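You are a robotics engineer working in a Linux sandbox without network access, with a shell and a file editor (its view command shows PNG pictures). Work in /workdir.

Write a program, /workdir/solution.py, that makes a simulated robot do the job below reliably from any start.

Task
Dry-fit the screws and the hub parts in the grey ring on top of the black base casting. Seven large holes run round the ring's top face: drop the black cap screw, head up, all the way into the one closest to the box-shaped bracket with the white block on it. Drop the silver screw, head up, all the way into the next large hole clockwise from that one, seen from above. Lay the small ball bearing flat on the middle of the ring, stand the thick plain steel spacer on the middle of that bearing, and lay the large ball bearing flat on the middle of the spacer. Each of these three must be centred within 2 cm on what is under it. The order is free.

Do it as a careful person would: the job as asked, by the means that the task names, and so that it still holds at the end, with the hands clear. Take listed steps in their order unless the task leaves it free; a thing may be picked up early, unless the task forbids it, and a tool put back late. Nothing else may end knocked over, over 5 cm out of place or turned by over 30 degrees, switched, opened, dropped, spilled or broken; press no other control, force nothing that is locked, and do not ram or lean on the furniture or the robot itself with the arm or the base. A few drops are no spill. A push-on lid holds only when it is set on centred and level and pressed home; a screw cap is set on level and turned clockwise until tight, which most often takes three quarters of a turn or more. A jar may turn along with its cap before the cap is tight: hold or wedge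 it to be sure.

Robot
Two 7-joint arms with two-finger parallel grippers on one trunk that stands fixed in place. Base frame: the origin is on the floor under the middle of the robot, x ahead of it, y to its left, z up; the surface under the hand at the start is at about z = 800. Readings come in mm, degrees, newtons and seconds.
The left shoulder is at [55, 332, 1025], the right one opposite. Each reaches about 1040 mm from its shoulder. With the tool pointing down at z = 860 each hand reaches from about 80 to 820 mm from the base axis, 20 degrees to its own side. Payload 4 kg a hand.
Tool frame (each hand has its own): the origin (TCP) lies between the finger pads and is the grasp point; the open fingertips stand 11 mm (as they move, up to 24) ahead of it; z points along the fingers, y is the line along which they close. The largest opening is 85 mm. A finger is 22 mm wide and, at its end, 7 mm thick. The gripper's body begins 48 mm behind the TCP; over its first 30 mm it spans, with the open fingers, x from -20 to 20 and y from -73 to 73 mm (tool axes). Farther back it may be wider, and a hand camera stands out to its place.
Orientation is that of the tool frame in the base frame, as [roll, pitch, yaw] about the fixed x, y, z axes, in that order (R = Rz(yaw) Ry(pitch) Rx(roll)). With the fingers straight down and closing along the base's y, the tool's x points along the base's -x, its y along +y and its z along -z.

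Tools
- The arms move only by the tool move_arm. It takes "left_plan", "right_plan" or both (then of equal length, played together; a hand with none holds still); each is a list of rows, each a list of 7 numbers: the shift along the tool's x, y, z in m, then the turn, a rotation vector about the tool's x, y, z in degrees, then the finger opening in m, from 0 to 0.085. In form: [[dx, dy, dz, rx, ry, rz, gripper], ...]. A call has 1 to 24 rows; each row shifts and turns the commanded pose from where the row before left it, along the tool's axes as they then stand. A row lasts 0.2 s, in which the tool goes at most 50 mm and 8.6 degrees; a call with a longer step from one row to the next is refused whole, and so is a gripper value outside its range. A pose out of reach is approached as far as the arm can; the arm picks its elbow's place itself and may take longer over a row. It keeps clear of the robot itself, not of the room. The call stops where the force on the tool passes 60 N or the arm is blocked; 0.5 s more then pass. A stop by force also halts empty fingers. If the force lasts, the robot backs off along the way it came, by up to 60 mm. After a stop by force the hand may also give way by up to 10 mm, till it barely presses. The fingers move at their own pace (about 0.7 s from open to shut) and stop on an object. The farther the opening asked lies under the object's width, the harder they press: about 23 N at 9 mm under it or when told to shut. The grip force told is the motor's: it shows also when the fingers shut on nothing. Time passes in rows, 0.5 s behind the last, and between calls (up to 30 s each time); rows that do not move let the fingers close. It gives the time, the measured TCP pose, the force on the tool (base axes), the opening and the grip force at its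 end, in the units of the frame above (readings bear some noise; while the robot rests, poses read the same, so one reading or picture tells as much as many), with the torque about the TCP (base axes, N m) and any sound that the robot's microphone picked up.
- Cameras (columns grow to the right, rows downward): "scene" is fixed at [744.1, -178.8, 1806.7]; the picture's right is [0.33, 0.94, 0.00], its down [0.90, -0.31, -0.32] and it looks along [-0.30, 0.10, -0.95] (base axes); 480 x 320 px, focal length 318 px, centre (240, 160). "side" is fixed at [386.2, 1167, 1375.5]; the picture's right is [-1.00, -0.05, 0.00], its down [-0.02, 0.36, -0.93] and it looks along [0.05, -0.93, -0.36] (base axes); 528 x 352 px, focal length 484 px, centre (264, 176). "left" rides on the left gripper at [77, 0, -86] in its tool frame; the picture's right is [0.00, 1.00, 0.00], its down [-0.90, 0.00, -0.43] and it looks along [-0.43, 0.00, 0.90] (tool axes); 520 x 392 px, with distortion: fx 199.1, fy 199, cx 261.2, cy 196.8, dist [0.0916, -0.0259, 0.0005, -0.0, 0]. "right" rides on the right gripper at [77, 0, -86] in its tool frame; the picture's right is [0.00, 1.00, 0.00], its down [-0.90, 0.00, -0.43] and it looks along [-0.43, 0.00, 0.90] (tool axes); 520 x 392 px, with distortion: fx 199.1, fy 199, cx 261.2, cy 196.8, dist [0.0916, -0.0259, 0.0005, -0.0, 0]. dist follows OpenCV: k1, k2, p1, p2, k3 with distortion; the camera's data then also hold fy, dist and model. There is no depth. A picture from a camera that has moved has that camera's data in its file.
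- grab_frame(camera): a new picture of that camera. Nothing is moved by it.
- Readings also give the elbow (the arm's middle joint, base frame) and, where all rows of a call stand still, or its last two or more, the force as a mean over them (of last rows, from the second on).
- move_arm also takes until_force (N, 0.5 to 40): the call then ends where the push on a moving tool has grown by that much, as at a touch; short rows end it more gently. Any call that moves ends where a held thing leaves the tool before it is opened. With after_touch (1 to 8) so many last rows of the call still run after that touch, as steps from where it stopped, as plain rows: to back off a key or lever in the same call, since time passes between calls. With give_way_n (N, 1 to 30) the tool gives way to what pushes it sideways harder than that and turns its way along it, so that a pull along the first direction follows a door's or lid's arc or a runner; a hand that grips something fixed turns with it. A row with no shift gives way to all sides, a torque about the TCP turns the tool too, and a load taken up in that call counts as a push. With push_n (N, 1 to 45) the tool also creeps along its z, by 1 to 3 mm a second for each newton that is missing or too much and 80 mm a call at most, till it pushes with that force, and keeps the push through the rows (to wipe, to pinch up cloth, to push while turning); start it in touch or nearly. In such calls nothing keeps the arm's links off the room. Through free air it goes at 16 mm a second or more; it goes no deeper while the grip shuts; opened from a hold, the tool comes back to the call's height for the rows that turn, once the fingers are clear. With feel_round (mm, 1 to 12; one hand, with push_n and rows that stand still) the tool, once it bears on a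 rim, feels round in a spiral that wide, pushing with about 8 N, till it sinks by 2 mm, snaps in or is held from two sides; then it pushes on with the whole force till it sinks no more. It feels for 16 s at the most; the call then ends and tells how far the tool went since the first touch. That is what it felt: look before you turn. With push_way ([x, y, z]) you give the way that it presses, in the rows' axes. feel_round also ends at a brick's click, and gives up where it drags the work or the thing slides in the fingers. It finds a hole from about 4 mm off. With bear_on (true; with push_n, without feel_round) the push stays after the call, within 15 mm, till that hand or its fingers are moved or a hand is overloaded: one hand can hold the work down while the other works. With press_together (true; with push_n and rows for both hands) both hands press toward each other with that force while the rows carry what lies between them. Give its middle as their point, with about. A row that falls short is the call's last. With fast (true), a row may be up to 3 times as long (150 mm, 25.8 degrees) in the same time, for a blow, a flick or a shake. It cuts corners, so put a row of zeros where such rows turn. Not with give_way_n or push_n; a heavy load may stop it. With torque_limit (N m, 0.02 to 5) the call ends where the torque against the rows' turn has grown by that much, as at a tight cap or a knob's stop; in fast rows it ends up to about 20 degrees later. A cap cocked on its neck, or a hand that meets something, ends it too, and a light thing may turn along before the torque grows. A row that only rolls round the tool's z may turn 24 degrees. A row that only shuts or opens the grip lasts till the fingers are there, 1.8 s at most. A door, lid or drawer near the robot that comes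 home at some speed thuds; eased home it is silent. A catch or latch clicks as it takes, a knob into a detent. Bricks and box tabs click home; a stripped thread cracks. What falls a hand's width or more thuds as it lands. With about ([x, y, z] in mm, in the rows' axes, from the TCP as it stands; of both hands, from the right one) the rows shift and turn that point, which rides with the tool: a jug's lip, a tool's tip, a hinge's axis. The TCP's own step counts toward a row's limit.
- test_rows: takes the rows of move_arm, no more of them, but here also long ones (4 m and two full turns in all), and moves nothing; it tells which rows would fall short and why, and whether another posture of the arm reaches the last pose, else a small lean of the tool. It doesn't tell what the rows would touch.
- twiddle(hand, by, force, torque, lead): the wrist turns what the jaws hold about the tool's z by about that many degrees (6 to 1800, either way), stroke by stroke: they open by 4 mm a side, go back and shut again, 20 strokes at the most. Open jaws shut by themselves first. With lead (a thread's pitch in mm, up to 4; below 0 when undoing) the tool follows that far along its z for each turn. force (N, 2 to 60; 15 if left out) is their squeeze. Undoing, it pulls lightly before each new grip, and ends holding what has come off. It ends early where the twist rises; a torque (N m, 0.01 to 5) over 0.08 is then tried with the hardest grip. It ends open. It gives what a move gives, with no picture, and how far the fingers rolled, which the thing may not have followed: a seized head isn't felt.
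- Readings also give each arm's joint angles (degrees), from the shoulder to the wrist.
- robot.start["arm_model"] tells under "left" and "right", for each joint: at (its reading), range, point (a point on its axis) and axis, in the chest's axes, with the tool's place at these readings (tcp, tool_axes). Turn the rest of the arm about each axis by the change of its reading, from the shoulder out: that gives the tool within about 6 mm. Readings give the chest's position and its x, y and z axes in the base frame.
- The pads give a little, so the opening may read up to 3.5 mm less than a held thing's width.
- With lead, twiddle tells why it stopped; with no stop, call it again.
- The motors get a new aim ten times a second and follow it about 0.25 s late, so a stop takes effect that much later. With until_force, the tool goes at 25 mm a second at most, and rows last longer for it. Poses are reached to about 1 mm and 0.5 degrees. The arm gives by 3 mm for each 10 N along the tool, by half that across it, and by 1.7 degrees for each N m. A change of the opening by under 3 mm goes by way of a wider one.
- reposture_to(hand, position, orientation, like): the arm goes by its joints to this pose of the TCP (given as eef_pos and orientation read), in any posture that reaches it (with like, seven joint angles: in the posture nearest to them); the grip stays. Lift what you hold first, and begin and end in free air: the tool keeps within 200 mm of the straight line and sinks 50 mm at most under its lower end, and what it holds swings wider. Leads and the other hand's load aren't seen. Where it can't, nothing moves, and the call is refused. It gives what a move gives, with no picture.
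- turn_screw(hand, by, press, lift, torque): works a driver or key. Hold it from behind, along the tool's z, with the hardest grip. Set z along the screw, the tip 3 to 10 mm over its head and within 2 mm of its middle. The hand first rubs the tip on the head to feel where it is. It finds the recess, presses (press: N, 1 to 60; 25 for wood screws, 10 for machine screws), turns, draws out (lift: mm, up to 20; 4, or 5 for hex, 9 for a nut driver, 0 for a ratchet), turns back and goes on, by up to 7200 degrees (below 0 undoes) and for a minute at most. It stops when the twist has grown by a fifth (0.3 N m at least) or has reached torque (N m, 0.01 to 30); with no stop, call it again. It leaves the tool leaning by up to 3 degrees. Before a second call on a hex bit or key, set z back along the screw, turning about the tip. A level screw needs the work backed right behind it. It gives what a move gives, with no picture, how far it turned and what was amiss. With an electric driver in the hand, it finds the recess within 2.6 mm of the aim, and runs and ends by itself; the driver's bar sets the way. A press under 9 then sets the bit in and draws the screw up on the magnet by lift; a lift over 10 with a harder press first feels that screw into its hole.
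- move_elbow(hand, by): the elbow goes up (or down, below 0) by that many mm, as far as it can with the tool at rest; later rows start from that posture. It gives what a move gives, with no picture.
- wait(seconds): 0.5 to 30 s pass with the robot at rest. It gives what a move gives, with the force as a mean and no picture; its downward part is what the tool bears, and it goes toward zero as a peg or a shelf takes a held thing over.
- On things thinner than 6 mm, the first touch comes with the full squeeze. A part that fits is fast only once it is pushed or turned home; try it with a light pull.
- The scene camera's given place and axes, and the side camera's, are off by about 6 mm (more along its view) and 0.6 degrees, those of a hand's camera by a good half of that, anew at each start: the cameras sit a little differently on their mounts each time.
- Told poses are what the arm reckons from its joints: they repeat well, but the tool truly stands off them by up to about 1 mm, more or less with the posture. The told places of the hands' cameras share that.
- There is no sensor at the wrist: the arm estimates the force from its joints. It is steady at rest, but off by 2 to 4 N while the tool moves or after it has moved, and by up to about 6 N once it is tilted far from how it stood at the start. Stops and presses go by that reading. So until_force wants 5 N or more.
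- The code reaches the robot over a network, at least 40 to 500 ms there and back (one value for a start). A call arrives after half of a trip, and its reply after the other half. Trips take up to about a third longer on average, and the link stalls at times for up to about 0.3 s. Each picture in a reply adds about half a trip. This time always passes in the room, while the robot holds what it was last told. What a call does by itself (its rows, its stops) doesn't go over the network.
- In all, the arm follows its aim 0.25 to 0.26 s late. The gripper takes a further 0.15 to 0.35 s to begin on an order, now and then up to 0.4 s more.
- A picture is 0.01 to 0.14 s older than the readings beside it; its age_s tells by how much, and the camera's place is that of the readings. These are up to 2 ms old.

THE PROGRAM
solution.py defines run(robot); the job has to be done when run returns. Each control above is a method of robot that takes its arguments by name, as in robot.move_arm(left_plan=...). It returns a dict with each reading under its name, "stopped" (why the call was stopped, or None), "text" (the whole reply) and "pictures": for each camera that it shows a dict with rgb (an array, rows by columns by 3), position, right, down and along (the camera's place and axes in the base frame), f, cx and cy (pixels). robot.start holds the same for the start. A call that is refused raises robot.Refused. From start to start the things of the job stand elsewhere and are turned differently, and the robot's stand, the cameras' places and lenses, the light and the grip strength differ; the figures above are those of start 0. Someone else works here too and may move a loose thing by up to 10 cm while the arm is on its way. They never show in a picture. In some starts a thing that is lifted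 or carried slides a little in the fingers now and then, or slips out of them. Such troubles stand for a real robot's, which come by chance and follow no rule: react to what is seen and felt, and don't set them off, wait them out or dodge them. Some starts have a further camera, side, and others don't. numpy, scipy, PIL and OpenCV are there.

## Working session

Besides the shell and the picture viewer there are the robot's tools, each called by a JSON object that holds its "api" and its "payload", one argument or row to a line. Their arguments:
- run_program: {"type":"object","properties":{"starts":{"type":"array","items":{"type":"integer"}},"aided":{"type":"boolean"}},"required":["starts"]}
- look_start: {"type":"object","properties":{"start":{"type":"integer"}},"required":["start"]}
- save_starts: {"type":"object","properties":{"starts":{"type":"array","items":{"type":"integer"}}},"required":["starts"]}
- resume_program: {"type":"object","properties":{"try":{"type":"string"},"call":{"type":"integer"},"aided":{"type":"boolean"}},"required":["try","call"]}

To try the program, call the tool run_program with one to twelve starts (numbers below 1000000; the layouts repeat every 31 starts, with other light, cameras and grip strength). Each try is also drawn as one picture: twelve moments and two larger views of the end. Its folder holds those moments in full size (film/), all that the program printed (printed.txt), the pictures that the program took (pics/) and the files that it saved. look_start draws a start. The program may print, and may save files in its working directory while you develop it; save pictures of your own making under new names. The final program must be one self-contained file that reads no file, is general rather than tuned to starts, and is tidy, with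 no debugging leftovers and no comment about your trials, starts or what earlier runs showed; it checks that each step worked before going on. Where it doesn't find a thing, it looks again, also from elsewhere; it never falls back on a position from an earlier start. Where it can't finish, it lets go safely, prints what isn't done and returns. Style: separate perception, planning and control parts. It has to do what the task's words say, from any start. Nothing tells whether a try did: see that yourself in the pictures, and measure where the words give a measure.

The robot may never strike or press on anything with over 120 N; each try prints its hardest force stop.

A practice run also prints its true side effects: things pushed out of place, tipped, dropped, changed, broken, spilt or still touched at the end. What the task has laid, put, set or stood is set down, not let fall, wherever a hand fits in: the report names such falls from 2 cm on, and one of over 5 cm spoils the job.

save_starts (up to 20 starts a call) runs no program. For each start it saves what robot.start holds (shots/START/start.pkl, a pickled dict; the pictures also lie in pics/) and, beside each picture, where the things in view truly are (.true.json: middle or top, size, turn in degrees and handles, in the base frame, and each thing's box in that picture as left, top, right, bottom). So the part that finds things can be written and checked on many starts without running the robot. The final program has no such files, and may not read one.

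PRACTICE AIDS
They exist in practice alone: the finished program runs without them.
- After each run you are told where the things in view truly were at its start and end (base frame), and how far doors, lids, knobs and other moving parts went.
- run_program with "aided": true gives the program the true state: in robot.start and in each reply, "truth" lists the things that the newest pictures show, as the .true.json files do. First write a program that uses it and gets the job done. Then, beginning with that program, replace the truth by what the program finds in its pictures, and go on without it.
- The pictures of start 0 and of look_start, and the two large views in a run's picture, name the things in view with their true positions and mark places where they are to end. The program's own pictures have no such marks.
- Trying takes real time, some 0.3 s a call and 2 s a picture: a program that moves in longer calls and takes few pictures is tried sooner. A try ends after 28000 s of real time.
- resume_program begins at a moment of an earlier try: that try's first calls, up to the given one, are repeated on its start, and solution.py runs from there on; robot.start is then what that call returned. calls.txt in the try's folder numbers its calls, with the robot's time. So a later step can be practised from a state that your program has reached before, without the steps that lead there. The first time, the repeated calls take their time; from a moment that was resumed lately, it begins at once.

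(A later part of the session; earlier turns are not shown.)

```bash
cd /workdir && sed -n 520,1010p solution.py
```

```text
                                       order=1, mode="nearest")

    def align(self, x, y, azimuth):
        """The x, y and azimuth near a guess at which the screw's body covers most of what is like it."""
        body = lattice(np.arange(-23.5, 24), *[np.arange(-7.5, 8)] * 2)
        body = body[np.abs(screw_outline(self.screw, body[:, 0], np.hypot(*body.T[1:])) + 0.5) < 0.6]
        soft = cv2.GaussianBlur(self.like, (0, 0), 1.0)

        def cover(rows):
            return self.read(soft, rows, body[:, :2] @ [1, 1j], body[:, 2]).mean(axis=1)

        fits = [climb(cover, [x, y, way], [1.5, 1.5, 3], rounds=4) for way in (azimuth, azimuth + 180)]
        return max(fits, key=lambda fit: fit[1])[0]

    def score(self, row):
        """How well the screw stands out from plain bench at that x, y and azimuth."""
        own = lattice(np.arange(-35.5, 36), np.arange(-20.5, 21)) @ [1, 1j]
        outside = screw_outline(self.screw, own.real, own.imag)
        body, margin = outside < 0, (outside > 7) & (outside < 13)
        top, like, busy = (self.read(layer, row, own) for layer in (self.top, self.like, self.busy))
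        cover = min(like[body & (own.real > 0)].mean(), like[body & (own.real < 0)].mean(), 1.0)
        if not self.screw.black:
            lightness = 1 + np.median(top[body]) - np.median(top[margin])
            cover = min(cover, self.glint(row) / 0.06, 2 * lightness)
        clutter = np.clip((busy[margin] - 0.7) / 0.4, 0, 1).mean()
        uneven = max(np.ptp(np.percentile(top[margin], (20, 80))) - 0.2, 0)
        return float(cover - 2.5 * clutter - 1.5 * uneven)

    def glint(self, row):
        """How much lighter than both its sides a line along the shank is."""
        along = np.arange(2, self.screw.length - self.screw.head) - self.screw.length / 2
        profile = np.median(self.read(self.top, row, along[:, None] + 1j * np.arange(-6, 7)), axis=0)
        return max(profile[k] - max(profile[:k].min(), profile[k + 1:].min()) for k in range(4, 9))


def find_screw(view, screw, low, high, floor):
    """Sightings, best first, of a screw lying at the height floor, from low to high."""
    z = floor + (screw.width + screw.shank) / 4
    patch = ScrewMap(view, screw, level_grid(low - 35, high + 35, z, 1.0))
    rows = [patch.align(*guess) for guess in patch.guesses(6)]
    return sorted((Sighting(np.append(row[:2], floor), patch.score(row), float(row[2])) for row in rows),
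                  key=lambda sighting: -sighting.score)


def spacer_contrast(view, rows, z, lean, gap):
    """How well the spacer's outline bounds a warm tint, for rows of x, y, azimuth of its middle at z."""
    ways = heading(np.arange(0, 360, 5))[:, :2]
    middles = np.insert(rows[:, :2], 2, z, axis=1)[:, None]
    frames = Rotation.from_euler("yz", np.insert(rows[:, 2:], 0, lean, axis=1), degrees=True).as_matrix()
    centres, radii = view.project(middles), 0
    for radius, ends in SPACER_STEPS:
        rims = np.vstack([8 * UP] + [radius * heading(np.arange(0, 360, 15)) + end * UP for end in ends])
        extents = ((view.project(middles + rims @ frames.swapaxes(1, 2)) - centres) @ ways.T).max(axis=1)
        radii = np.maximum(radii, (extents[..., None] / np.maximum(ways @ ways.T, 0.01)).min(axis=1))

    def read(layer, offset):
        pixels = centres + (radii + offset)[..., None] * ways
        return ndimage.map_coordinates(layer, [pixels[..., 1], pixels[..., 0]], order=1)

    inside, outside, beyond = (read(view.warmth, offset) for offset in (-gap, gap, 2 * gap + 3))
    ground = np.median(beyond, axis=1, keepdims=True)
    step = (inside - outside) / 0.06 + np.abs(read(view.log, gap) - read(view.log, -gap)) / 0.3
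    warm = np.clip((inside - ground) / 0.03, 0, 1) * (inside - ground < 0.7)
    spill = np.clip((outside - ground) / np.maximum(inside - ground, 0.08), 0, 1)
    return (np.tanh(step) * warm * (1 - spill ** 2) * read(view.clear, gap)).mean(axis=1)


def fit_spacer(view, guess, floor, lean):
    """A sighting of the spacer near a guess by its outline, if it leans that far."""
    lying = lean == LYING
    contrast = functools.partial(spacer_contrast, view, lean=lean,
                                 z=floor + (SPACER.radius - 1 if lying else SPACER.height / 2))
    shifts = np.arange(-12, 13, 3)
    rows = lattice(guess[0] + shifts, guess[1] + shifts, range(0, 360, 15) if lying else (0,))
    start = rows[np.argmax(contrast(rows, gap=2.5 / view.pixel_size(guess)))]
    fits = [climb(functools.partial(contrast, gap=1.5), start + [0, 0, way], [1.5, 1.5, 4], rounds=4)
            for way in ((0, 180) if lying else (0,))]
    (x, y, azimuth), score = max(fits, key=lambda fit: fit[1])
    return Sighting(np.array([x, y, floor]), 2 * score - 1.05, float(azimuth), lean)


def warm_spots(view, low, high, z):
    """The middles of patches as large as the spacer that are warmer in tint than the bench."""
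    step = 2.0
    grid = level_grid(low - 50, high + 50, z, step)
    warmth = np.clip(128 + 200 * view.sample(view.warmth, grid), 0, 255)
    warm = np.clip((warmth - cv2.medianBlur(warmth.astype(np.uint8), 71)) / 16, 0, 1) * view.sees(grid)
    span = np.arange(-60, 61, step)
    radius = np.hypot(span[:, None], span)
    body, margin = np.float32(radius < 25), np.float32((radius > 44) & (radius < 60))
    spots = cv2.filter2D(np.float32(warm), -1, body / body.sum() - 1.5 * margin / margin.sum())
    return [grid[index] for index in peaks(cv2.blur(spots, (5, 5)) - 0.2, 25, 4)]


def find_fallen_spacer(view, spacer, low, high, floor):
    """Like find_part, for a spacer that may also lie on its side or stand on its head."""
    sightings = find_part(view, spacer, low, high, floor)
    for spot in warm_spots(view, low, high, floor + 0.7 * spacer.height):
        upright, lying, on_head = (fit_spacer(view, spot, floor, lean) for lean in (0.0, LYING, 180.0))
        here = [other for other in sightings if level_distance(other.foot, spot) < spacer.width]
        if lying.score > max(upright.score, on_head.score) + 0.05 and lying.score > FAINT * spacer.sure:
            sightings = [other for other in sightings if other not in here or lying.score < spacer.sure]
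            sightings.append(lying)
        elif on_head.score > upright.score and all(other.score < spacer.sure for other in here):
            sightings.append(on_head)
    return sorted(sightings, key=lambda sighting: -sighting.score)


def find_things(view, things, low, high, floors, scene):
    """The best sighting, sure or faint, of each of the things on one of the floors, from low to high."""
    seen, taken = {}, []
    plainest_first = (LARGE_BEARING, SMALL_BEARING, SPACER, CAP_SCREW, SILVER_SCREW)
    for thing in sorted(things, key=plainest_first.index):
        finder = find_screw if isinstance(thing, Screw) else find_part
        if thing is SPACER and thing in scene.last_held:
            finder = find_fallen_spacer
        sightings = [sighting for floor in floors for sighting in finder(view, thing, low, high, floor)]
        for sighting in sorted(sightings, key=lambda sighting: -sighting.score):
            gaps = scene.casting_distance(np.linspace(sighting.foot, view.place, 40), sighting.foot[2])
            if (sighting.score > FAINT * thing.sure and gaps.min() > 3
                    and all(level_distance(sighting.foot, foot) > (width + thing.width) / 2.5
                            for foot, width in taken)):
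                seen[thing] = sighting
                if sighting.score > thing.sure:
                    taken.append((sighting.foot, thing.width))
                break
    return seen


# An upright screw, seen from the side against an earlier picture without it

def change_between(before, after):
    """How much each pixel has changed, from 0 to 1, beyond a change of exposure."""
    rise = after.grey - before.grey
    shades = (before.grey // 16).astype(int)
    usual = np.array(ndimage.median(rise, shades, np.arange(16)))
    return ndimage.grey_closing(np.tanh(np.abs(rise - usual[shades]) / 80), 3)


def screw_flanks(radius, low, high):
    """Points on a cylinder's outline, with the way outward: x across the view, y toward it, z up."""
    points = lattice((-radius, radius), (0,), np.arange(low, high, 1.0))
    return points, np.sign(points) * [1, 0, 0]


def screw_end(radius, height, way):
    """The same for the rim that outlines a lower (way -1) or upper (1) end, seen from above."""
    points = radius * heading(-90 * way + np.linspace(-45, 45, 7)) + height * UP
    return points, np.tile(way * UP, (len(points), 1))


def fit_upright(view, change, outline, tip, way, shifts, rises, leans):
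    """Fit a screw's outline to what has changed, in the upright plane through tip along way.

    Gives its tip, how far it leans toward way, and the contrast along its weakest side.
    """
    facing = turn("z", azimuth_of(view.place - tip) - 90)
    sides = [(points @ facing.T, outward @ facing.T) for points, outward in outline]

    def contrasts(rows, gap):
        for points, outward in sides:
            ahead = rows[:, :1] + np.radians(rows[:, 2:]) * points[:, 2]
            placed = tip + points + ahead[..., None] * way + rows[:, 1, None, None] * UP
            yield (view.sample(change, placed - gap * outward)
                   - view.sample(change, placed + gap * outward)).mean(axis=1)

    rows = lattice(shifts, rises, leans)
    start = rows[np.argmax(sum(contrasts(rows, 2.0)))]
    best, _ = climb(lambda rows: sum(contrasts(rows, 1.0)), start, [0.5, 0.5, 1.5], rounds=5)
    shift, rise, lean = best
    return tip + shift * way + rise * UP, float(lean), float(min(contrasts(best[None], 2.0))[0])


def measure_hanging(view, before, screw, tip, way, bare):
    """The tip and the lean of a held screw of which the length bare shows; None if it isn't seen."""
    radius = screw.shank / 2
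    outline = [screw_flanks(radius, 1.5, bare / 2), screw_flanks(radius, bare / 2, bare),
               screw_end(radius - 1, 0, -1)]
    tip, lean, contrast = fit_upright(view, change_between(before, view), outline, tip, way,
                                      np.arange(-20, 21), np.arange(-12, 13), np.arange(-30, 31, 3))
    return (tip, lean) if contrast > 0.12 else None


def measure_standing(view, before, screw, hole):
    """How far a screw that stands in a hole is above its bottom; None if it isn't seen there."""
    radius, neck = screw.width / 2, screw.length - screw.head
    outline = [screw_flanks(radius, neck, screw.length), screw_end(radius - 0.5, screw.length, 1)]
    bottom = hole - HOLE_DEPTH * UP
    across = heading(azimuth_of(view.place - hole) + 90)
    tip, _, contrast = fit_upright(view, change_between(before, view), outline, bottom, across,
                                   np.arange(-3, 4), np.arange(-3, HOLE_DEPTH + 1), (0,))
    return float(tip[2] - bottom[2]) if contrast > 0.08 else None


# ------------------------------------------------------------------------------------------------
# Planning
# ------------------------------------------------------------------------------------------------

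HIGH_HOVER = 110.0    # above a grasp: where the hand first looks closely, and where a lift ends
LOW_HOVER = 40.0      # above a grasp: where it looks last
SETTING_HOVER = 45.0  # above its seat: how high a hub part comes in over the screws' heads


@dataclass(frozen=True, eq=False)
class Pose:
    """A hand's pose, or with arrays a run of them. The fingers always close along a level line."""
    place: np.ndarray
    azimuth: float  # of the side that bears the camera
    tilt: float     # how far the fingers are swung up that way from straight down

    @property
    def axes(self):
        ahead, tilt = heading(self.azimuth), np.radians(self.tilt)[..., None]
        x = np.cos(tilt) * ahead + np.sin(tilt) * UP
        z = np.sin(tilt) * ahead - np.cos(tilt) * UP
        return np.stack([x, np.cross(z, x), z], -1)

    def shifted(self, shift):
        return Pose(self.place + shift, self.azimuth, self.tilt)

    def raised(self, height):
        return self.shifted(height * UP)

    def gap_to(self, other):
        """The length of the way to another pose, and the turn on it."""
        return (float(np.linalg.norm(other.place - self.place)),
                float(np.hypot(other.azimuth - self.azimuth, other.tilt - self.tilt)))

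    def line_to(self, other, step, angle):
        """The run of poses to another one, at most so far and so much of a turn apart."""
        length, swing = self.gap_to(other)
        count = int(max(length / step, swing / angle)) + 2
        return Pose(*(np.linspace(getattr(self, name), getattr(other, name), count)[1:]
                      for name in ("place", "azimuth", "tilt")))


def pose_bringing(point, target, azimuth, tilt):
    """The pose so turned that brings a point of the tool frame to the target."""
    pose = Pose(target, azimuth, tilt)
    return pose.shifted(-pose.axes @ point)


# Where each hand rests, high over the bench, and joint angles like those it should have there.
REST = {"right": (Pose(np.array([400.0, -280.0, 1260.0]), 15.0, 50.0), [0, -25, 0, 100, 0, 60, 0]),
        "left": (Pose(np.array([350.0, 520.0, 1330.0]), 20.0, 55.0), [-50, -25, 0, 100, 0, 60, 0])}


class Reach:
    """What an arm reaches with its elbow up, judged by the lengths of its links."""

    def __init__(self, start, hand):
        model = start["arm_model"][hand]
        points = np.vstack([model["point"], model["tcp"]]) @ start["chest axes"] + start["chest position"]
        self.shoulder = np.append(points[0, :2], points[1, 2])
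        self.upper, self.fore, self.hand = np.linalg.norm(np.diff(points[1::2], axis=0), axis=1)

    def bearing(self, point):
        return azimuth_of(point - self.shoulder)

    def margin(self, pose):
        """How far a pose is within the arm's nearest limit, with a degree counted as 3 mm."""
        along = pose.axes[..., 2]
        wrist = pose.place - self.hand * along - self.shoulder
        span = np.linalg.norm(wrist, axis=-1)
        way = np.degrees(np.arctan2(wrist[..., 1], wrist[..., 0]))
        corner = (self.fore ** 2 + span ** 2 - self.upper ** 2) / (2 * self.fore * span)
        slope = (np.arcsin(wrist[..., 2] / span) - np.arccos(np.clip(corner, -1, 1)))[..., None]
        forearm = np.cos(slope) * heading(way) + np.sin(slope) * UP
        bend = np.degrees(np.arccos(np.clip((forearm * along).sum(axis=-1), -1, 1)))
        return np.min([span - 280, self.upper + self.fore - 10 - span, wrist[..., 0] - 40,
                       3 * (115 - bend), 3 * (190 - np.abs(pose.azimuth - way))], axis=0)


def hand_balls(opening, load):
    """Balls (x, y, z, radius in the tool frame) that cover the hand and a load of that radius."""
    half, tip = opening / 2, finger_reach(opening)
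    side = [(5, half + 3, tip - 5, 7), (-5, half + 3, tip - 5, 7), (0, half + 5, tip - 22, 12),
            (0, half + 10, tip - 42, 18), (0, half / 2 + 30, -48, 24), (62, 28, -165, 28)]
    middle = [(0, 0, 12, load), (-48, 0, -105, 24), (80, 0, -95, 34), (0, 0, -90, 44),
              (0, 0, -140, 48), (0, 0, -195, 48), (0, 0, -250, 48), (0, 0, -310, 55)]
    return np.vstack([side, np.array(side) * [1, -1, 1, 1], middle])


class Scene:
    """What is known of the casting and the things."""

    def __init__(self):
        self.ring = None
        self.bracket = None
        self.loose = {}      # sightings of the things that are still to be fetched
        self.fitted = {}     # the feet of those that are in place
        self.last_held = {}  # where the hand last had a thing
        self.missed = {}     # where a thing was seen but no longer is

    def screw_holes(self):
        """The numbers of the large hole closest to the bracket and of the next one clockwise."""
        ways = np.array([azimuth_of(hole - self.ring.middle) for hole in self.ring.holes[:LARGE_HOLES]])
        closest = np.argmin(np.abs(nearest_turn(ways, self.bracket) - self.bracket))
        return [int(number) for number in np.argsort((ways[closest] - ways) % 360)[:2]]

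    def stack_top(self):
        """The middle of what the next hub part is to be set on."""
        tops = [self.fitted[part] + part.height * UP for part in STACK if part in self.fitted]
        return tops[-1] if tops else self.ring.middle - HUB_DEPTH * UP

    def is_over_ring(self, place):
        return (place is not None and self.ring is not None and place[2] > self.ring.middle[2] - 20
                and level_distance(place, self.ring.middle) < 200)

    def casting_distance(self, points, floor=BENCH_Z):
        """The distance from points to those parts of the casting that rise well above floor."""
        own = Ring(self.ring.middle, self.bracket - azimuth_of(WHITE_BLOCK)).to_own(points)
        solids = [(np.hypot(own[..., 0], own[..., 1]) - radius, top) for radius, top in CASTING_ROUNDS]
        solids += [(np.linalg.norm(np.maximum(np.abs(own[..., :2] - box[:2]) - box[2:4], 0), axis=-1),
                    box[4]) for box in CASTING_BOXES]
        sunk = [100 * (self.ring.middle[2] + top < floor + 15) for _, top in solids]
        return np.min([solid_distance(beside, own[..., 2] - top + by)
                       for (beside, top), by in zip(solids, sunk)], axis=0)

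    def clearance(self, pose, opening=OPEN, load=0.0, but=None, floor=BENCH_Z):
        """The least gap from a hand to the casting and to every thing but one, above floor."""
        balls = hand_balls(opening, load)
        points = pose.place[..., None, :] + balls[:, :3] @ np.swapaxes(pose.axes, -1, -2)
        gaps = [self.casting_distance(points, floor)]
        solids = [(foot, thing.width / 2, thing.length) if isinstance(thing, Screw)
                  else (foot, thing.radius, thing.height) for thing, foot in self.fitted.items()]
        solids += [(seen.foot, thing.radius, 2 * thing.radius if seen.lean else thing.height)
                   for thing, seen in self.loose.items() if thing is not but]
        for foot, radius, height in solids:
            if foot[2] + height > floor + 6:
                beside = np.linalg.norm((points - foot)[..., :2], axis=-1) - radius
                gaps.append(solid_distance(beside, points[..., 2] - foot[2] - height))
        return float((np.array(gaps) - balls[:, 3]).min())


def solid_distance(beside, above):
    """The distance to an upright solid from points so far beside it and above its top."""
    return np.hypot(np.maximum(beside, 0), np.maximum(above, 0))


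def routes(scene, reach, start, goal, opening, load):
    """Lists of poses that lead in straight lines to goal, clear and within reach, shortest first."""
    room = min(40.0, *(scene.clearance(pose, opening, load) - 3 for pose in (start, goal)))
    slack = min(5.0, *(reach.margin(pose) - 5 for pose in (start, goal)))
    tilt = float(np.clip(goal.tilt, 20, 45))
    stations = [Pose(place, reach.bearing(place) + twist, tilt) for twist in (0, 50)
                for place in lattice((340, 430), (-280, -120, 40, 200), (960, 1100, 1250))]

    @functools.cache
    def is_clear(a, b):
        line = a.line_to(b, 20, 8)
        return reach.margin(line).min() > slack and scene.clearance(line, opening, load) > room

    def effort(route):
        return sum(np.dot(a.gap_to(b), (1, 2)) for a, b in itertools.pairwise(route))

    for count in range(3):
        found = [(start, *between, goal) for between in itertools.permutations(stations, count)]
        for route in sorted(found, key=effort):
            if all(is_clear(a, b) for a, b in itertools.pairwise(route)):
                yield route[1:]


@dataclass
class Grasp:
    thing: object
    pose: Pose
    opening: float         # of the fingers on their way down
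    point: np.ndarray      # in the tool frame: a screw's tip, or the middle of a hub part's foot
    setting_tilt: float    # of the hand, at which the thing stands as it is to be set
    on_head: bool = False  # whether the spacer is then upside down


def screw_grasps(screw, sighting, reach):
    """Grasps by the head, which points to the camera's side, so that a level hand holds it upright."""
    lying = turn("z", sighting.azimuth) @ turn("y", -screw.droop) @ [1, 0, 0]
    head = sighting.foot + turn("z", sighting.azimuth) @ [screw.stem - screw.length / 2, 0, screw.width / 2]
    middle = reach.bearing(head)
    for azimuth in {nearest_turn(sighting.azimuth, middle + twist) for twist in (-15, 15)}:
        for tilt in (0.0, -6.0, -12.0, -18.0, -24.0, 6.0):
            corner = np.array([-np.sign(tilt) * FINGER_WIDTH / 2, 0, finger_reach(screw.width)])
            lowest = head - corner[0] * (abs(tilt) / 40 - 1) * heading(azimuth)
            pose = pose_bringing(corner, np.append(lowest[:2], sighting.foot[2]), azimuth, tilt)
            tip = (head - screw.stem * lying - pose.place) @ pose.axes
            yield Grasp(screw, pose, screw.width + 22, tip, 90 + tilt - screw.droop), 1.5 * abs(tilt)


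def foot_in_hand(part, tilt):
    """Where in the tool frame a hand of that tilt has the foot of a part that it holds upright."""
    corner = finger_corner(part.width)
    return corner + np.array([(50 - tilt) / 4, 0, -part.grip_low]) @ Pose(corner, 0.0, tilt).axes


def part_grasps(part, sighting, reach):
    """Grasps across a hub part, with the hand tilted so that it reaches the top of the casting."""
    on_head = sighting.lean > 0
    for twist in range(-140, 141, 10):
        for tilt in (54.0, 62.0) if on_head else (30.0, 38.0, 46.0, 54.0):
            point = foot_in_hand(part, tilt)
            pose = pose_bringing(point, sighting.foot, reach.bearing(sighting.foot) + twist, tilt)
            yield (Grasp(part, pose, min(OPEN, part.width + 24), point, tilt, on_head),
                   1.5 * tilt + 0.15 * abs(twist))


def lying_grasps(part, sighting, reach):
    """Grasps of the spacer on its side, from either end, with the camera low so that it can swing up."""
    middle = sighting.foot + (part.radius - 1) * UP
    for on_head, lean in ((False, LYING), (True, 180 - LYING)):
        way = sighting.azimuth + 180 * on_head
        for azimuth in {nearest_turn(way, reach.bearing(middle) + twist) for twist in (-15, 15)}:
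            for tilt in (54.0, 62.0, 70.0):
                point = foot_in_hand(part, tilt)
                end = middle - turn("z", azimuth) @ turn("y", lean) @ UP * part.height / 2
                pose = pose_bringing(point, end, azimuth, tilt - lean)
                yield Grasp(part, pose, OPEN, point, tilt, on_head), abs(tilt - 60) + 200 * on_head


def hover_pose(scene, grasp):
    return grasp.pose.raised(LOW_HOVER + 5 if scene.is_over_ring(grasp.pose.place) else HIGH_HOVER)


def setting_pose(scene, reach, grasp):
    """The pose at which a held hub part stands on the stack."""
    azimuth = reach.bearing(scene.ring.middle)
    return pose_bringing(grasp.point, scene.stack_top(), azimuth, grasp.setting_tilt)


def plan_grasps(scene, reach, thing, sighting):
    """Clear grasps within reach, each with its cost."""
    is_screw = isinstance(thing, Screw)
    grasps = screw_grasps if is_screw else lying_grasps if sighting.lean == LYING else part_grasps
    clearance = functools.partial(scene.clearance, but=thing, floor=sighting.foot[2])
    choices = []
    for grasp, cost in grasps(thing, sighting, reach):
        hover = hover_pose(scene, grasp)
        margin = ease = min(reach.margin(grasp.pose), reach.margin(hover))
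        if not is_screw:
            margin = min(ease, reach.margin(setting_pose(scene, reach, grasp).raised(SETTING_HOVER)))
        room = min(clearance(grasp.pose, grasp.opening),
                   clearance(grasp.pose.raised(LOW_HOVER).line_to(hover, 35, 9)))
        if margin > 0 and room > 1:
            cost += 3 * max(0, 30 - room) + 2 * max(0, 20 - margin) + 0.3 * max(0, 60 - ease)
            choices.append((grasp, cost))
    return choices


def rank_grasps(scene, reach, thing, pose, turn_cost):
    """Grasps of a loose thing, best first, where each degree of turn from a pose costs so much."""
    choices = plan_grasps(scene, reach, thing, scene.loose[thing])
    choices.sort(key=lambda choice: choice[1] + turn_cost * pose.gap_to(choice[0].pose)[1])
    return [grasp for grasp, _ in choices[:12]]


def laying_poses(scene, reach, grasp):
    """Poses, best first, that lay down a spacer held the wrong way so that its top end can be grasped."""
    ranked = []
    for x, y, azimuth in lattice((290, 350), range(-240, 161, 100), range(0, 360, 45)):
        lying = Sighting(np.array([x, y, BENCH_Z]), 1.0, azimuth, LYING)
        choices = plan_grasps(scene, reach, SPACER, lying)
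        regrasp = min((cost for other, cost in choices if not other.on_head), default=None)
        for other, cost in choices:
            if (regrasp is not None and other.on_head and other.setting_tilt == grasp.setting_tilt
                    and scene.clearance(other.pose, load=2 * SPACER.radius) > 5):
                ranked.append((other.pose, cost + regrasp + 0.05 * sum(grasp.pose.gap_to(other.pose))))
    return [pose for pose, _ in sorted(ranked, key=lambda entry: entry[1])[:20]]


def climbing_pose(ring, goal):
    """Where a load ends its climb, still over bare bench, before it crosses to a pose over the ring."""
    place = np.append(ring.middle[:2] + [-320, 20], goal.place[2] + 30)
    return Pose(place, goal.azimuth, min(goal.tilt, 50.0))


def inserting_azimuth(reach, grasp, hole):
    """The way the hand points as it sets a screw: as near to straight ahead as leaves the arm room."""
    def ease(azimuth):
        pose = pose_bringing(grasp.point, hole, azimuth, grasp.setting_tilt)
        return min(reach.margin(pose), 60) - 0.1 * abs(azimuth)

    return max((0.0, -5.0, -10.0, -15.0, -20.0, -25.0), key=ease)


def watching_pose(ring, hole):
    """The left hand's pose beside the ring, from which its camera looks across a hole."""
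    return Pose(np.array([hole[0], ring.middle[1] + 150, ring.middle[2] - 24]), -90.0, 65.0)


def overlooking_pose(reach, top):
    """The pose from which the hand's camera looks down on the ring and on a place in its middle."""
    way = reach.bearing(top)
    return Pose(top - 70 * heading(way) + 75 * UP, way, 50.0)
```

```bash
cd /workdir && sed -n 1010,1547p solution.py
```

```text
    return Pose(top - 70 * heading(way) + 75 * UP, way, 50.0)


def search_poses(scene, reach, near):
    """Poses from which to look for a thing last known at near, each the nearest to the one before."""
    if scene.is_over_ring(near):
        yield overlooking_pose(reach, scene.stack_top() + 30 * UP)
    if near is None:
        near = (BENCH_LOW + BENCH_HIGH) / 2
    for height in (200, 130):
        poses = []
        for place in lattice((300, 460), (-240, -60, 120, 320), (BENCH_Z + height,)):
            choices = (Pose(place, reach.bearing(place) + twist, tilt)
                       for tilt in (12.0, 25.0, 40.0) for twist in (0, 60, -60))
            poses += itertools.islice((pose for pose in choices
                                       if reach.margin(pose) > 10 and scene.clearance(pose) > 35), 1)
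        while poses:
            pose = min(poses, key=lambda pose: level_distance(pose.place, near))
            poses.remove(pose)
            near = pose.place
            yield pose


# ------------------------------------------------------------------------------------------------
# Control
# ------------------------------------------------------------------------------------------------

class Trouble(Exception):
    """A step didn't go as planned."""


class Slip(Trouble):
    """A held thing has left the fingers."""


class Arm:
    """One arm with its gripper and its camera."""

    def __init__(self, robot, hand, scene):
        self.robot, self.hand, self.scene = robot, hand, scene
        self.reach = Reach(robot.start, hand)
        self.mount = CAMERA_PLACE
        self.opening = OPEN
        self.grasp = None
        self.note(robot.start, 180.0)

    def note(self, reply, azimuth):
        """Take in a call's readings; azimuth tells roughly how far round the hand has turned."""
        self.axes = Rotation.from_euler("xyz", reply[f"{self.hand}_orientation"], degrees=True).as_matrix()
        self.pose = Pose(np.array(reply[f"{self.hand}_eef_pos"], float),
                         nearest_turn(azimuth_of(self.axes[:, 1]) + 90, azimuth),
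                         azimuth_of([-self.axes[2, 2], self.axes[2, 0]]))
        self.width = reply[f"{self.hand}_width"]
        self.stopped = reply["stopped"]

    def to_base(self, point):
        return self.pose.place + self.axes @ point

    def to_tool(self, point):
        return (point - self.pose.place) @ self.axes

    def picture(self):
        """A picture of the hand's camera, taken once the arm has come to rest."""
        self.note(self.robot.wait(seconds=0.5), self.pose.azimuth)
        self.check_hold()
        return View(self.robot.grab_frame(camera=self.hand)["pictures"][self.hand])

    def look(self):
        return self.mounted(self.picture())

    def mounted(self, view):
        mask_hand(view, self.mount, self.width)
        return view.posed(self.to_base(self.mount), self.axes @ CAMERA_AXES)

    def calibrate(self):
        """Learn where the camera sits from the open fingers in its picture, and give that view."""
        view = self.picture()
        mount = fit_camera_mount(view, self.width)
        if mount is not None:
            self.mount = mount
        return self.mounted(view)

    def rows(self, route, step, angle):
        """The rows that lead through the poses of a route, and the hand's azimuth after each."""
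        rows, azimuths = [], []
        place, axes = self.pose.place, self.axes
        for start, end in itertools.pairwise((self.pose, *route)):
            line = start.line_to(end, step, angle)
            for next_place, next_axes in zip(line.place, line.axes):
                swing = Rotation.from_matrix(axes.T @ next_axes).as_rotvec(degrees=True)
                rows.append(np.r_[(next_place - place) @ axes / 1000, swing, self.opening / 1000].tolist())
                place, axes = next_place, next_axes
            azimuths += list(line.azimuth)
        return rows, azimuths

    def can_follow(self, route):
        rows, _ = self.rows(route, 150, 30)
        try:
            return "fall short" not in self.robot.test_rows(**{f"{self.hand}_plan": rows})["text"]
        except self.robot.Refused:
            return False

    def play(self, route, step, **options):
        """Run along a route until its end or a stop."""
        rows, azimuths = self.rows(route, step, 7.5)
        for first in range(0, len(rows), 24):
            reply = self.robot.move_arm(**{f"{self.hand}_plan": rows[first:first + 24]}, **options)
            self.note(reply, np.mean(azimuths[first:first + 24]))
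            self.check_hold()
            if self.stopped:
                break

    def check_hold(self):
        if self.grasp:
            thing = self.grasp.thing
            self.scene.last_held[thing] = self.pose.place
            if self.width < 0.85 * thing.width - 4:
                self.grasp = None
                raise Slip(f"the {thing.name} has slipped out of the fingers")

    def move(self, *route, step=45.0):
        """Go through free air in straight lines."""
        self.play(route, step)
        length, swing = self.pose.gap_to(route[-1])
        if self.stopped or length > 8 or swing > 3:
            raise Trouble(f"the {self.hand} hand ended {length:.0f} mm short: {self.stopped}")

    def settle(self, pose, within):
        """Go to a nearby pose, and again while the readings are farther off than within."""
        for _ in range(4):
            self.move(pose, step=15.0)
            if level_distance(self.pose.place, pose.place) < within:
                break

    def feel_to(self, pose, force=6.0):
        """Go slowly to a pose, and tell whether a touch has ended the move."""
        self.play([pose], 3.0, until_force=force)
        return bool(self.stopped)

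    def feel_round(self):
        """Rub the held screw's tip lightly round where it stands, till it sinks."""
        reply = self.robot.move_arm(**{f"{self.hand}_plan": [[0, 0, 0, 0, 0, 0, self.opening / 1000]] * 3},
                                    push_n=4, feel_round=2.5, push_way=(-UP @ self.axes).tolist())
        self.note(reply, self.pose.azimuth)
        self.check_hold()

    def travel(self, goal, *beyond):
        """Go round the casting to goal, then straight on, and tell whether the arm had a way."""
        load = self.grasp.thing.radius + 15 if self.grasp else 0.0
        for route in itertools.islice(routes(self.scene, self.reach, self.pose, goal, self.width, load), 4):
            if self.can_follow(route + beyond):
                self.move(*route, *beyond)
                return True
        return False

    def reposture(self, pose, like):
        """Go by the joints to a pose high in free air, into a posture like the given one."""
        angles = Rotation.from_matrix(pose.axes).as_euler("xyz", degrees=True)
        try:
            reply = self.robot.reposture_to(hand=self.hand, position=pose.place.tolist(),
                                            orientation=angles.tolist(), like=like)
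        except self.robot.Refused:
            return self.move(pose)
        self.note(reply, pose.azimuth)
        self.check_hold()
        if self.stopped:
            raise Trouble(f"the {self.hand} arm was stopped: {self.stopped}")

    def set_fingers(self, opening):
        self.opening = min(opening, OPEN)
        reply = self.robot.move_arm(**{f"{self.hand}_plan": [[0, 0, 0, 0, 0, 0, self.opening / 1000]]})
        self.note(reply, self.pose.azimuth)

    def release(self, by):
        self.grasp = None
        self.set_fingers(self.width + by)


# ------------------------------------------------------------------------------------------------
# The job
# ------------------------------------------------------------------------------------------------

TROUBLES = 4  # how often a step may go wrong
SLIPS = 12    # and how often, besides, its thing may slip out of the fingers


class Job:
    def __init__(self, robot):
        self.robot = robot
        self.scene = Scene()
        self.right = Arm(robot, "right", self.scene)
        self.left = Arm(robot, "left", self.scene)
        self.undone = [SILVER_SCREW, CAP_SCREW, *STACK]

    # Getting ready

    def unfold(self):
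        """Bring both arms to their rest, with the cameras on top."""
        for arm in (self.left, self.right):
            arm.play([arm.pose.shifted([-35, 0, 1265 - arm.pose.place[2]])], 40.0)
        for arm in (self.left, self.right):
            arm.reposture(*REST[arm.hand])

    def survey_casting(self):
        """Find the ring and the bracket from afar, then measure the ring from close by."""
        arm, scene = self.right, self.scene
        rest = REST["right"][0]
        for shift in ((0, 0, 0), (50, 130, 30), (90, 0, 50), (50, -120, 30), (30, 280, 30)):
            arm.move(rest.shifted(shift))
            view = arm.calibrate()
            scene.ring = next(filter(None, (refine_ring(view, ring) for ring in search_ring(view))), None)
            scene.bracket = scene.ring and find_bracket(view, scene.ring)
            if scene.bracket is not None:
                break
        else:
            raise Trouble("the ring and the bracket aren't to be seen")
        arm.move(overlooking_pose(arm.reach, scene.ring.middle))
        scene.ring = refine_ring(arm.look(), scene.ring) or scene.ring

    # Finding and picking up

    def glance(self, things, low, high, *floors):
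        """Look for things from low to high, and give all sightings.

        Those that are sure, or that bear out an earlier one, are noted in the scene.
        """
        view, scene = self.right.look(), self.scene
        seen = find_things(view, things, low, high, floors, scene)
        for thing, sighting in seen.items():
            known = scene.loose.get(thing)
            if sighting.score > thing.sure or known and level_distance(known.foot, sighting.foot) < 25:
                scene.loose[thing] = sighting
        return seen

    def glance_round(self, thing, place, distance):
        """Look at the ring, if place is on it, or else at the bench; give the thing's sighting."""
        scene = self.scene
        if scene.is_over_ring(place):
            middle = scene.ring.middle
            seen = self.glance([thing], middle[:2] - 95, middle[:2] + 95, middle[2], scene.stack_top()[2])
        else:
            seen = self.glance(self.undone, np.maximum(place[:2] - distance, BENCH_LOW),
                               np.minimum(place[:2] + distance, BENCH_HIGH), BENCH_Z)
        return seen.get(thing)

    def search(self, thing):
        """Look from one place after another until the thing is seen, or else take the best guess."""
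        arm, scene = self.right, self.scene
        faint = []
        self.rise()
        for pose in search_poses(scene, arm.reach, scene.missed.pop(thing, scene.last_held.get(thing))):
            if arm.travel(pose):
                faint.append(self.glance_round(thing, pose.place, 420))
                if thing in scene.loose:
                    return
        if not any(faint):
            raise Trouble(f"the {thing.name} isn't to be seen")
        scene.loose[thing] = max(filter(None, faint), key=lambda sighting: sighting.score)

    def close_in(self, thing):
        """Come down over a thing, looking again at each stage, and give the grasp that is left."""
        arm, scene = self.right, self.scene
        turn_cost = searches = 0
        for _ in range(10):
            if thing not in scene.loose:
                turn_cost, searches = 0, searches + 1
                if searches > 3:
                    break
                self.search(thing)
            grasps = rank_grasps(scene, arm.reach, thing, arm.pose, turn_cost)
            if not grasps:
                del scene.loose[thing]
                raise Trouble(f"no grasp of the {thing.name} is clear and within reach")
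            goal = grasps[0].pose
            off, swing = level_distance(arm.pose.place, goal.place), arm.pose.gap_to(goal)[1]
            height = arm.pose.place[2] - goal.place[2]
            if off < 6 and swing < 10 and height < LOW_HOVER + 10:
                return grasps[0]
            if off < 30 and swing < 25 and height < HIGH_HOVER + 20:
                arm.move(goal.raised(LOW_HOVER), step=25.0)
                turn_cost = max(turn_cost, 1)
            else:
                turn_cost = 1 if self.hover_over(grasps) is grasps[0] else 10
            if self.glance_round(thing, scene.loose[thing].foot, 140) is not scene.loose[thing]:
                scene.missed[thing] = scene.loose.pop(thing).foot
        raise Trouble(f"the {thing.name} isn't seen twice in the same place")

    def hover_over(self, grasps):
        """Go above the first of the grasps that the arm has a way to, and give it."""
        self.rise()
        for grasp in grasps:
            if self.right.travel(hover_pose(self.scene, grasp)):
                return grasp
        del self.scene.loose[grasp.thing]
        raise Trouble(f"the arm has no way to the {grasp.thing.name}")

    def pick(self, thing):
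        """Grasp a thing and lift it. For a screw the fingertips first feel for what it lies on."""
        arm = self.right
        grasp = self.close_in(thing)
        arm.opening = grasp.opening
        arm.settle(grasp.pose.raised(LOW_HOVER - 10), within=1.2)
        arm.feel_to(grasp.pose.raised(-10 if isinstance(thing, Screw) else 0))
        if arm.pose.place[2] > grasp.pose.place[2] + 3.5:
            raise Trouble(f"the fingers met something on their way down to the {thing.name}")
        if arm.stopped:
            arm.move(arm.pose.raised(1.5))
        arm.set_fingers(0.0)
        if not thing.fills(arm.width):
            width = arm.width
            arm.set_fingers(grasp.opening)
            raise Trouble(f"the fingers shut to {width:.0f} mm, which isn't the {thing.name}'s width")
        arm.grasp = grasp
        del self.scene.loose[thing]
        arm.move(hover_pose(self.scene, grasp), step=25.0)
        return grasp

    def bring_over_ring(self, hover, *beyond):
        """Carry the load to a pose over the ring, and straight on through the poses beyond."""
        arm, scene = self.right, self.scene
        route = hover, *beyond
        if scene.is_over_ring(arm.pose.place):
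            arm.move(arm.pose.raised(max(hover.place[2] - arm.pose.place[2], 0)), *route, step=25.0)
        elif not (arm.travel(climbing_pose(scene.ring, hover), *route) or arm.travel(*route)):
            raise Trouble("the arm has no way to the ring")

    def set_down(self, poses):
        """Set what the right hand holds down at the first of the poses that it has a way to."""
        arm = self.right
        for pose in poses:
            if arm.travel(pose.raised(HIGH_HOVER), pose.raised(LOW_HOVER)):
                arm.feel_to(pose.raised(-8))
                arm.release(by=20.0)
                self.rise()
                arm.set_fingers(OPEN)
                return
        raise Trouble(f"the arm has no way to set the {arm.grasp.thing.name} down")

    # Screws

    def fit_screw(self, screw):
        """Fetch a screw and drop it into its hole, unless an earlier attempt has left it there."""
        scene = self.scene
        number = scene.screw_holes()[0 if screw is CAP_SCREW else 1]
        if not (scene.is_over_ring(scene.last_held.get(screw)) and self.feels_seated(screw, number)):
            if not self.drop_in(self.pick(screw), number) and not self.feels_seated(screw, number):
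                raise Trouble(f"the {screw.name} isn't at the bottom of its hole")
        scene.fitted[screw] = scene.ring.holes[number] - HOLE_DEPTH * UP

    def drop_in(self, grasp, number):
        """Put a held screw into its hole and let go; tell whether it is seen to stand at the bottom."""
        arm, scene = self.right, self.scene
        hole = scene.ring.holes[number]
        azimuth = inserting_azimuth(arm.reach, grasp, hole)
        ready = Pose(hole - 90 * heading(azimuth) + 120 * UP, azimuth, grasp.setting_tilt)
        self.bring_over_ring(ready)
        watching = watching_pose(scene.ring, hole)
        self.left.move(watching.shifted([-60, 200, 110]), watching.shifted([0, 70, 30]), watching)
        before = self.left.calibrate()
        self.insert(grasp, number, azimuth, before)
        arm.release(by=16.0)
        arm.move(arm.pose.raised(35), ready, step=25.0)
        height = measure_standing(self.watch(number), before, grasp.thing, scene.ring.holes[number])
        return height is not None and height < 4

    def feels_seated(self, screw, number):
        """Press lightly on where a screw's head should be, and tell whether it is all the way down."""
        arm = self.right
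        hole = self.scene.ring.holes[number]
        seat = pose_bringing(finger_corner(0), hole + (screw.length - HOLE_DEPTH) * UP, 0.0, 50.0)
        arm.set_fingers(0.0)
        arm.move(seat.raised(HOLE_DEPTH + 40), seat.raised(HOLE_DEPTH + 5), step=25.0)
        arm.feel_to(seat.raised(-9))
        height = arm.pose.place[2] - seat.place[2]
        self.withdraw()
        return abs(height) < 4.5

    def watch(self, number):
        """A picture of the left camera, placed by the ring's holes other than that one."""
        view = self.left.look()
        return register(view, self.scene.ring, skip=[number]) or view

    def line_up(self, grasp, number, azimuth, before):
        """Hold a screw upright over its hole, and measure both; give where the hole is."""
        arm, scene = self.right, self.scene
        for height in (14, 14, 18, 11):
            above = scene.ring.holes[number] + height * UP
            arm.settle(pose_bringing(grasp.point, above, azimuth, grasp.setting_tilt), within=3.0)
            scene.ring = refine_ring(arm.look(), scene.ring, least=5) or scene.ring
            tip = arm.to_base(grasp.point)
            corner = arm.to_base(finger_corner(arm.width))
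            bare = np.clip(corner[2] - tip[2] - 8, 10, 24)
            seen = measure_hanging(self.watch(number), before, grasp.thing, tip, heading(azimuth), bare)
            if seen is not None:
                tip, lean = seen
                grasp.point = arm.to_tool(tip)
                if abs(lean) < grasp.thing.leeway:
                    return scene.ring.holes[number]
                grasp.setting_tilt = arm.pose.tilt + lean
        raise Trouble(f"the {grasp.thing.name} isn't seen to hang upright")

    def insert(self, grasp, number, azimuth, before):
        """Lower a held screw into its hole as far as the fingers leave room."""
        arm = self.right
        for _ in range(3):
            hole = self.line_up(grasp, number, azimuth, before)
            mouth = pose_bringing(grasp.point, hole, azimuth, grasp.setting_tilt)
            corner = arm.to_base(finger_corner(arm.width))
            depth = min(20.0, corner[2] - arm.to_base(grasp.point)[2] - 7)
            arm.settle(mouth.raised(4), within=0.8)
            arm.feel_to(mouth.raised(-depth), force=5.0)
            if mouth.place[2] - arm.pose.place[2] < 4:
                arm.feel_round()
            if mouth.place[2] - arm.pose.place[2] > min(9.0, depth - 2):
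                return
            arm.move(mouth.raised(8))
        raise Trouble(f"the {grasp.thing.name} doesn't go into its hole")

    # Hub parts

    def fit_part(self, part):
        """Fetch a hub part and set it on the stack. A spacer held the wrong way up is regrasped."""
        arm, scene = self.right, self.scene
        if scene.is_over_ring(scene.last_held.get(part)):
            arm.move(overlooking_pose(arm.reach, scene.stack_top() + part.height * UP))
            if self.looks_seated(part):
                return
        grasp = self.pick(part)
        if grasp.on_head:
            self.set_down(laying_poses(scene, arm.reach, grasp))
            grasp = self.pick(part)
        if grasp.on_head:
            raise Trouble(f"the {part.name} can't be grasped by its top end")
        self.stack(grasp)
        if not self.looks_seated(part):
            raise Trouble(f"the {part.name} isn't seen on the middle of its seat")

    def stack(self, grasp):
        """Lower a held hub part onto the stack till it touches, and let go."""
        arm, scene, part = self.right, self.scene, grasp.thing
        seat = setting_pose(scene, arm.reach, grasp)
        self.bring_over_ring(seat.raised(SETTING_HOVER), seat.raised(20))
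        held = self.spot_part(part, arm.to_base(grasp.point))
        if held is not None:
            grasp.point = arm.to_tool(held) * [1, 0, 1]
            seat = setting_pose(scene, arm.reach, grasp)
        if level_distance(arm.pose.place, seat.place) > 2.5:
            arm.settle(seat.raised(20), within=1.5)
        touched = arm.feel_to(seat.raised(-12), force=7.0)
        if not touched or arm.pose.place[2] > seat.place[2] + 15:
            raise Trouble(f"the {part.name} doesn't come to rest on its seat")
        arm.release(by=9.0)
        arm.move(arm.pose.raised(LOW_HOVER + 5), step=15.0)
        arm.set_fingers(OPEN)

    def looks_seated(self, part):
        """Tell whether a part is seen on the middle of the stack, and if so note it there."""
        top = self.scene.stack_top()
        foot = self.spot_part(part, top)
        if foot is None or level_distance(foot, top) > 12:
            return False
        self.scene.loose.pop(part, None)
        self.scene.fitted[part] = foot
        return True

    def spot_part(self, part, foot):
        """Where the foot of a part is that should be near this place; None if it isn't seen."""
        sightings = find_part(self.right.look(), part, foot[:2] - 30, foot[:2] + 30, foot[2])
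        return sightings[0].foot if sightings and sightings[0].score > FAINT * part.sure else None

    # Keeping out of harm's way

    def rise(self):
        """Lift the right hand straight up, clear of what is on the bench or on the ring."""
        arm, scene = self.right, self.scene
        floor = scene.stack_top()[2] - 20 if scene.is_over_ring(arm.pose.place) else BENCH_Z
        lift = floor + 110 - arm.pose.place[2]
        if lift > 5:
            arm.play([arm.pose.raised(lift)], 25.0)

    def withdraw(self):
        """Bring both hands to their rest, empty and open."""
        self.rise()
        if self.left.pose.gap_to(REST["left"][0])[0] > 20:
            self.left.move(self.left.pose.shifted([0, 70, 30]), self.left.pose.shifted([-60, 200, 110]),
                           REST["left"][0])
        self.go_to_rest()
        if self.right.grasp:
            self.set_down([self.right.grasp.pose])
            self.go_to_rest()
        if self.right.opening != OPEN:
            self.right.set_fingers(OPEN)

    def go_to_rest(self):
        arm = self.right
        rest, like = REST["right"]
        if arm.pose.gap_to(rest)[0] > 20 and not (self.scene.bracket is None or arm.travel(rest)):
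            raise Trouble("the arm has no way back to its rest")
        arm.reposture(rest, like)

    def attempt(self, step, *things):
        """Do a step, beginning anew after any trouble, and tell whether it has worked."""
        troubles = slips = 0
        while troubles < TROUBLES and slips < SLIPS:
            try:
                self.withdraw()
                step(*things)
                return True
            except (Trouble, self.robot.Refused) as trouble:
                print(f"Trouble: {trouble}.")
                slips += isinstance(trouble, Slip)
                troubles += not isinstance(trouble, Slip)
        return False

    def work(self):
        self.unfold()
        if not self.attempt(self.survey_casting):
            return
        for screw in (SILVER_SCREW, CAP_SCREW):
            if self.attempt(self.fit_screw, screw):
                self.undone.remove(screw)
        for part in STACK:
            if not self.attempt(self.fit_part, part):
                break
            self.undone.remove(part)


def run(robot):
    job = Job(robot)
    try:
        job.work()
        job.attempt(job.withdraw)
    except (Trouble, robot.Refused) as trouble:
        print(f"Trouble: {trouble}.")
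    if job.undone:
        print("Not fitted:", ", ".join(thing.name for thing in job.undone))
    else:
        print("Both screws and the three hub parts are fitted.")
```

View /workdir/runs/023_start20619/film.png

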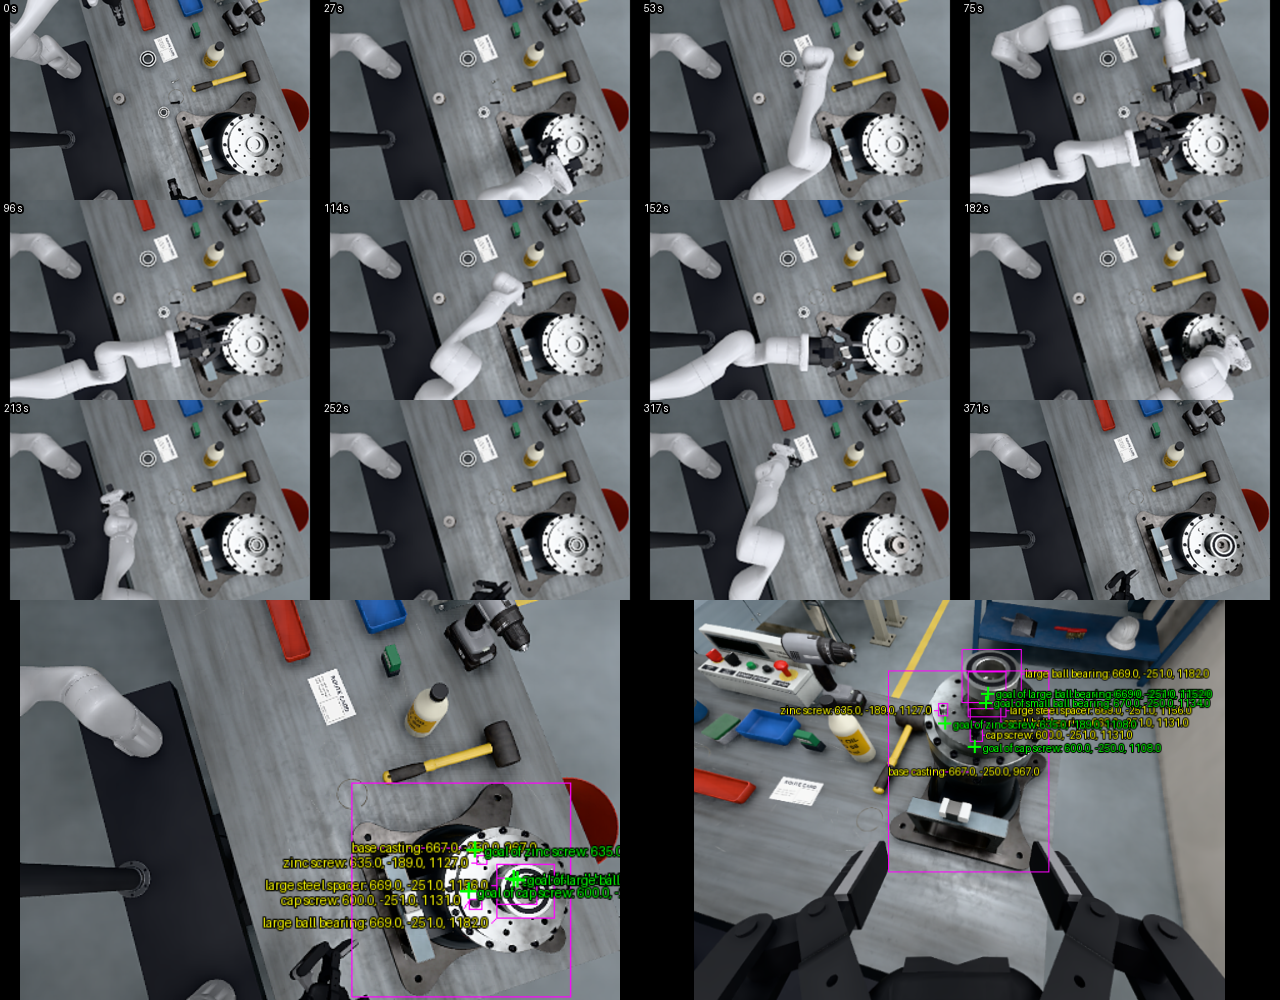

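```bash
cd /workdir && cmp solution.py runs/023_start20722/solution.py && echo "solution.py is the one that ran"; for r in 016 017 021 022 023; do echo "run $r: tries $(ls -d runs/${r}_* | wc -l), with slips $(grep -l 'slipped out' runs/${r}_*/printed.txt | wc -l), not fitted $(grep -l 'Not fitted' runs/${r}_*/printed.txt | wc -l)"; done; cat runs/0{16,17,21,22,23}_*/printed.txt | grep -a "^Trouble" | sort | uniq -c | sort -rn; ls runs/023_start20722/pics | sed -n 40,80p | tr '\n' ' '
```

```text
solution.py is the one that ran
run 016: tries 8, with slips 3, not fitted 0
run 017: tries 8, with slips 2, not fitted 0
run 021: tries 10, with slips 1, not fitted 0
run 022: tries 12, with slips 4, not fitted 0
run 023: tries 12, with slips 2, not fitted 1
     11 Trouble: the spacer has slipped out of the fingers.
     11 Trouble: the small bearing has slipped out of the fingers.
      8 Trouble: the large bearing has slipped out of the fingers.
      4 Trouble: the small bearing isn't to be seen.
      1 Trouble: the fingers shut to 0 mm, which isn't the small bearing's width.
112_right.png 115_right.json 115_right.png 129_right.json 129_right.png 133_right.json 133_right.png 137_right.json 137_right.png 152_right.json 152_right.png 157_right.json 157_right.png 161_right.json 161_right.png 166_right.json 166_right.png 170_right.json 170_right.png 174_right.json 174_right.png 179_right.json 179_right.png 183_right.json 183_right.png 187_right.json 187_right.png 192_right.json 192_right.png 196_right.json 196_right.png 200_right.json 200_right.png 208_right.json 208_right.png 212_right.json 212_right.png 217_right.json 217_right.png 221_right.json 221_right.png 
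```

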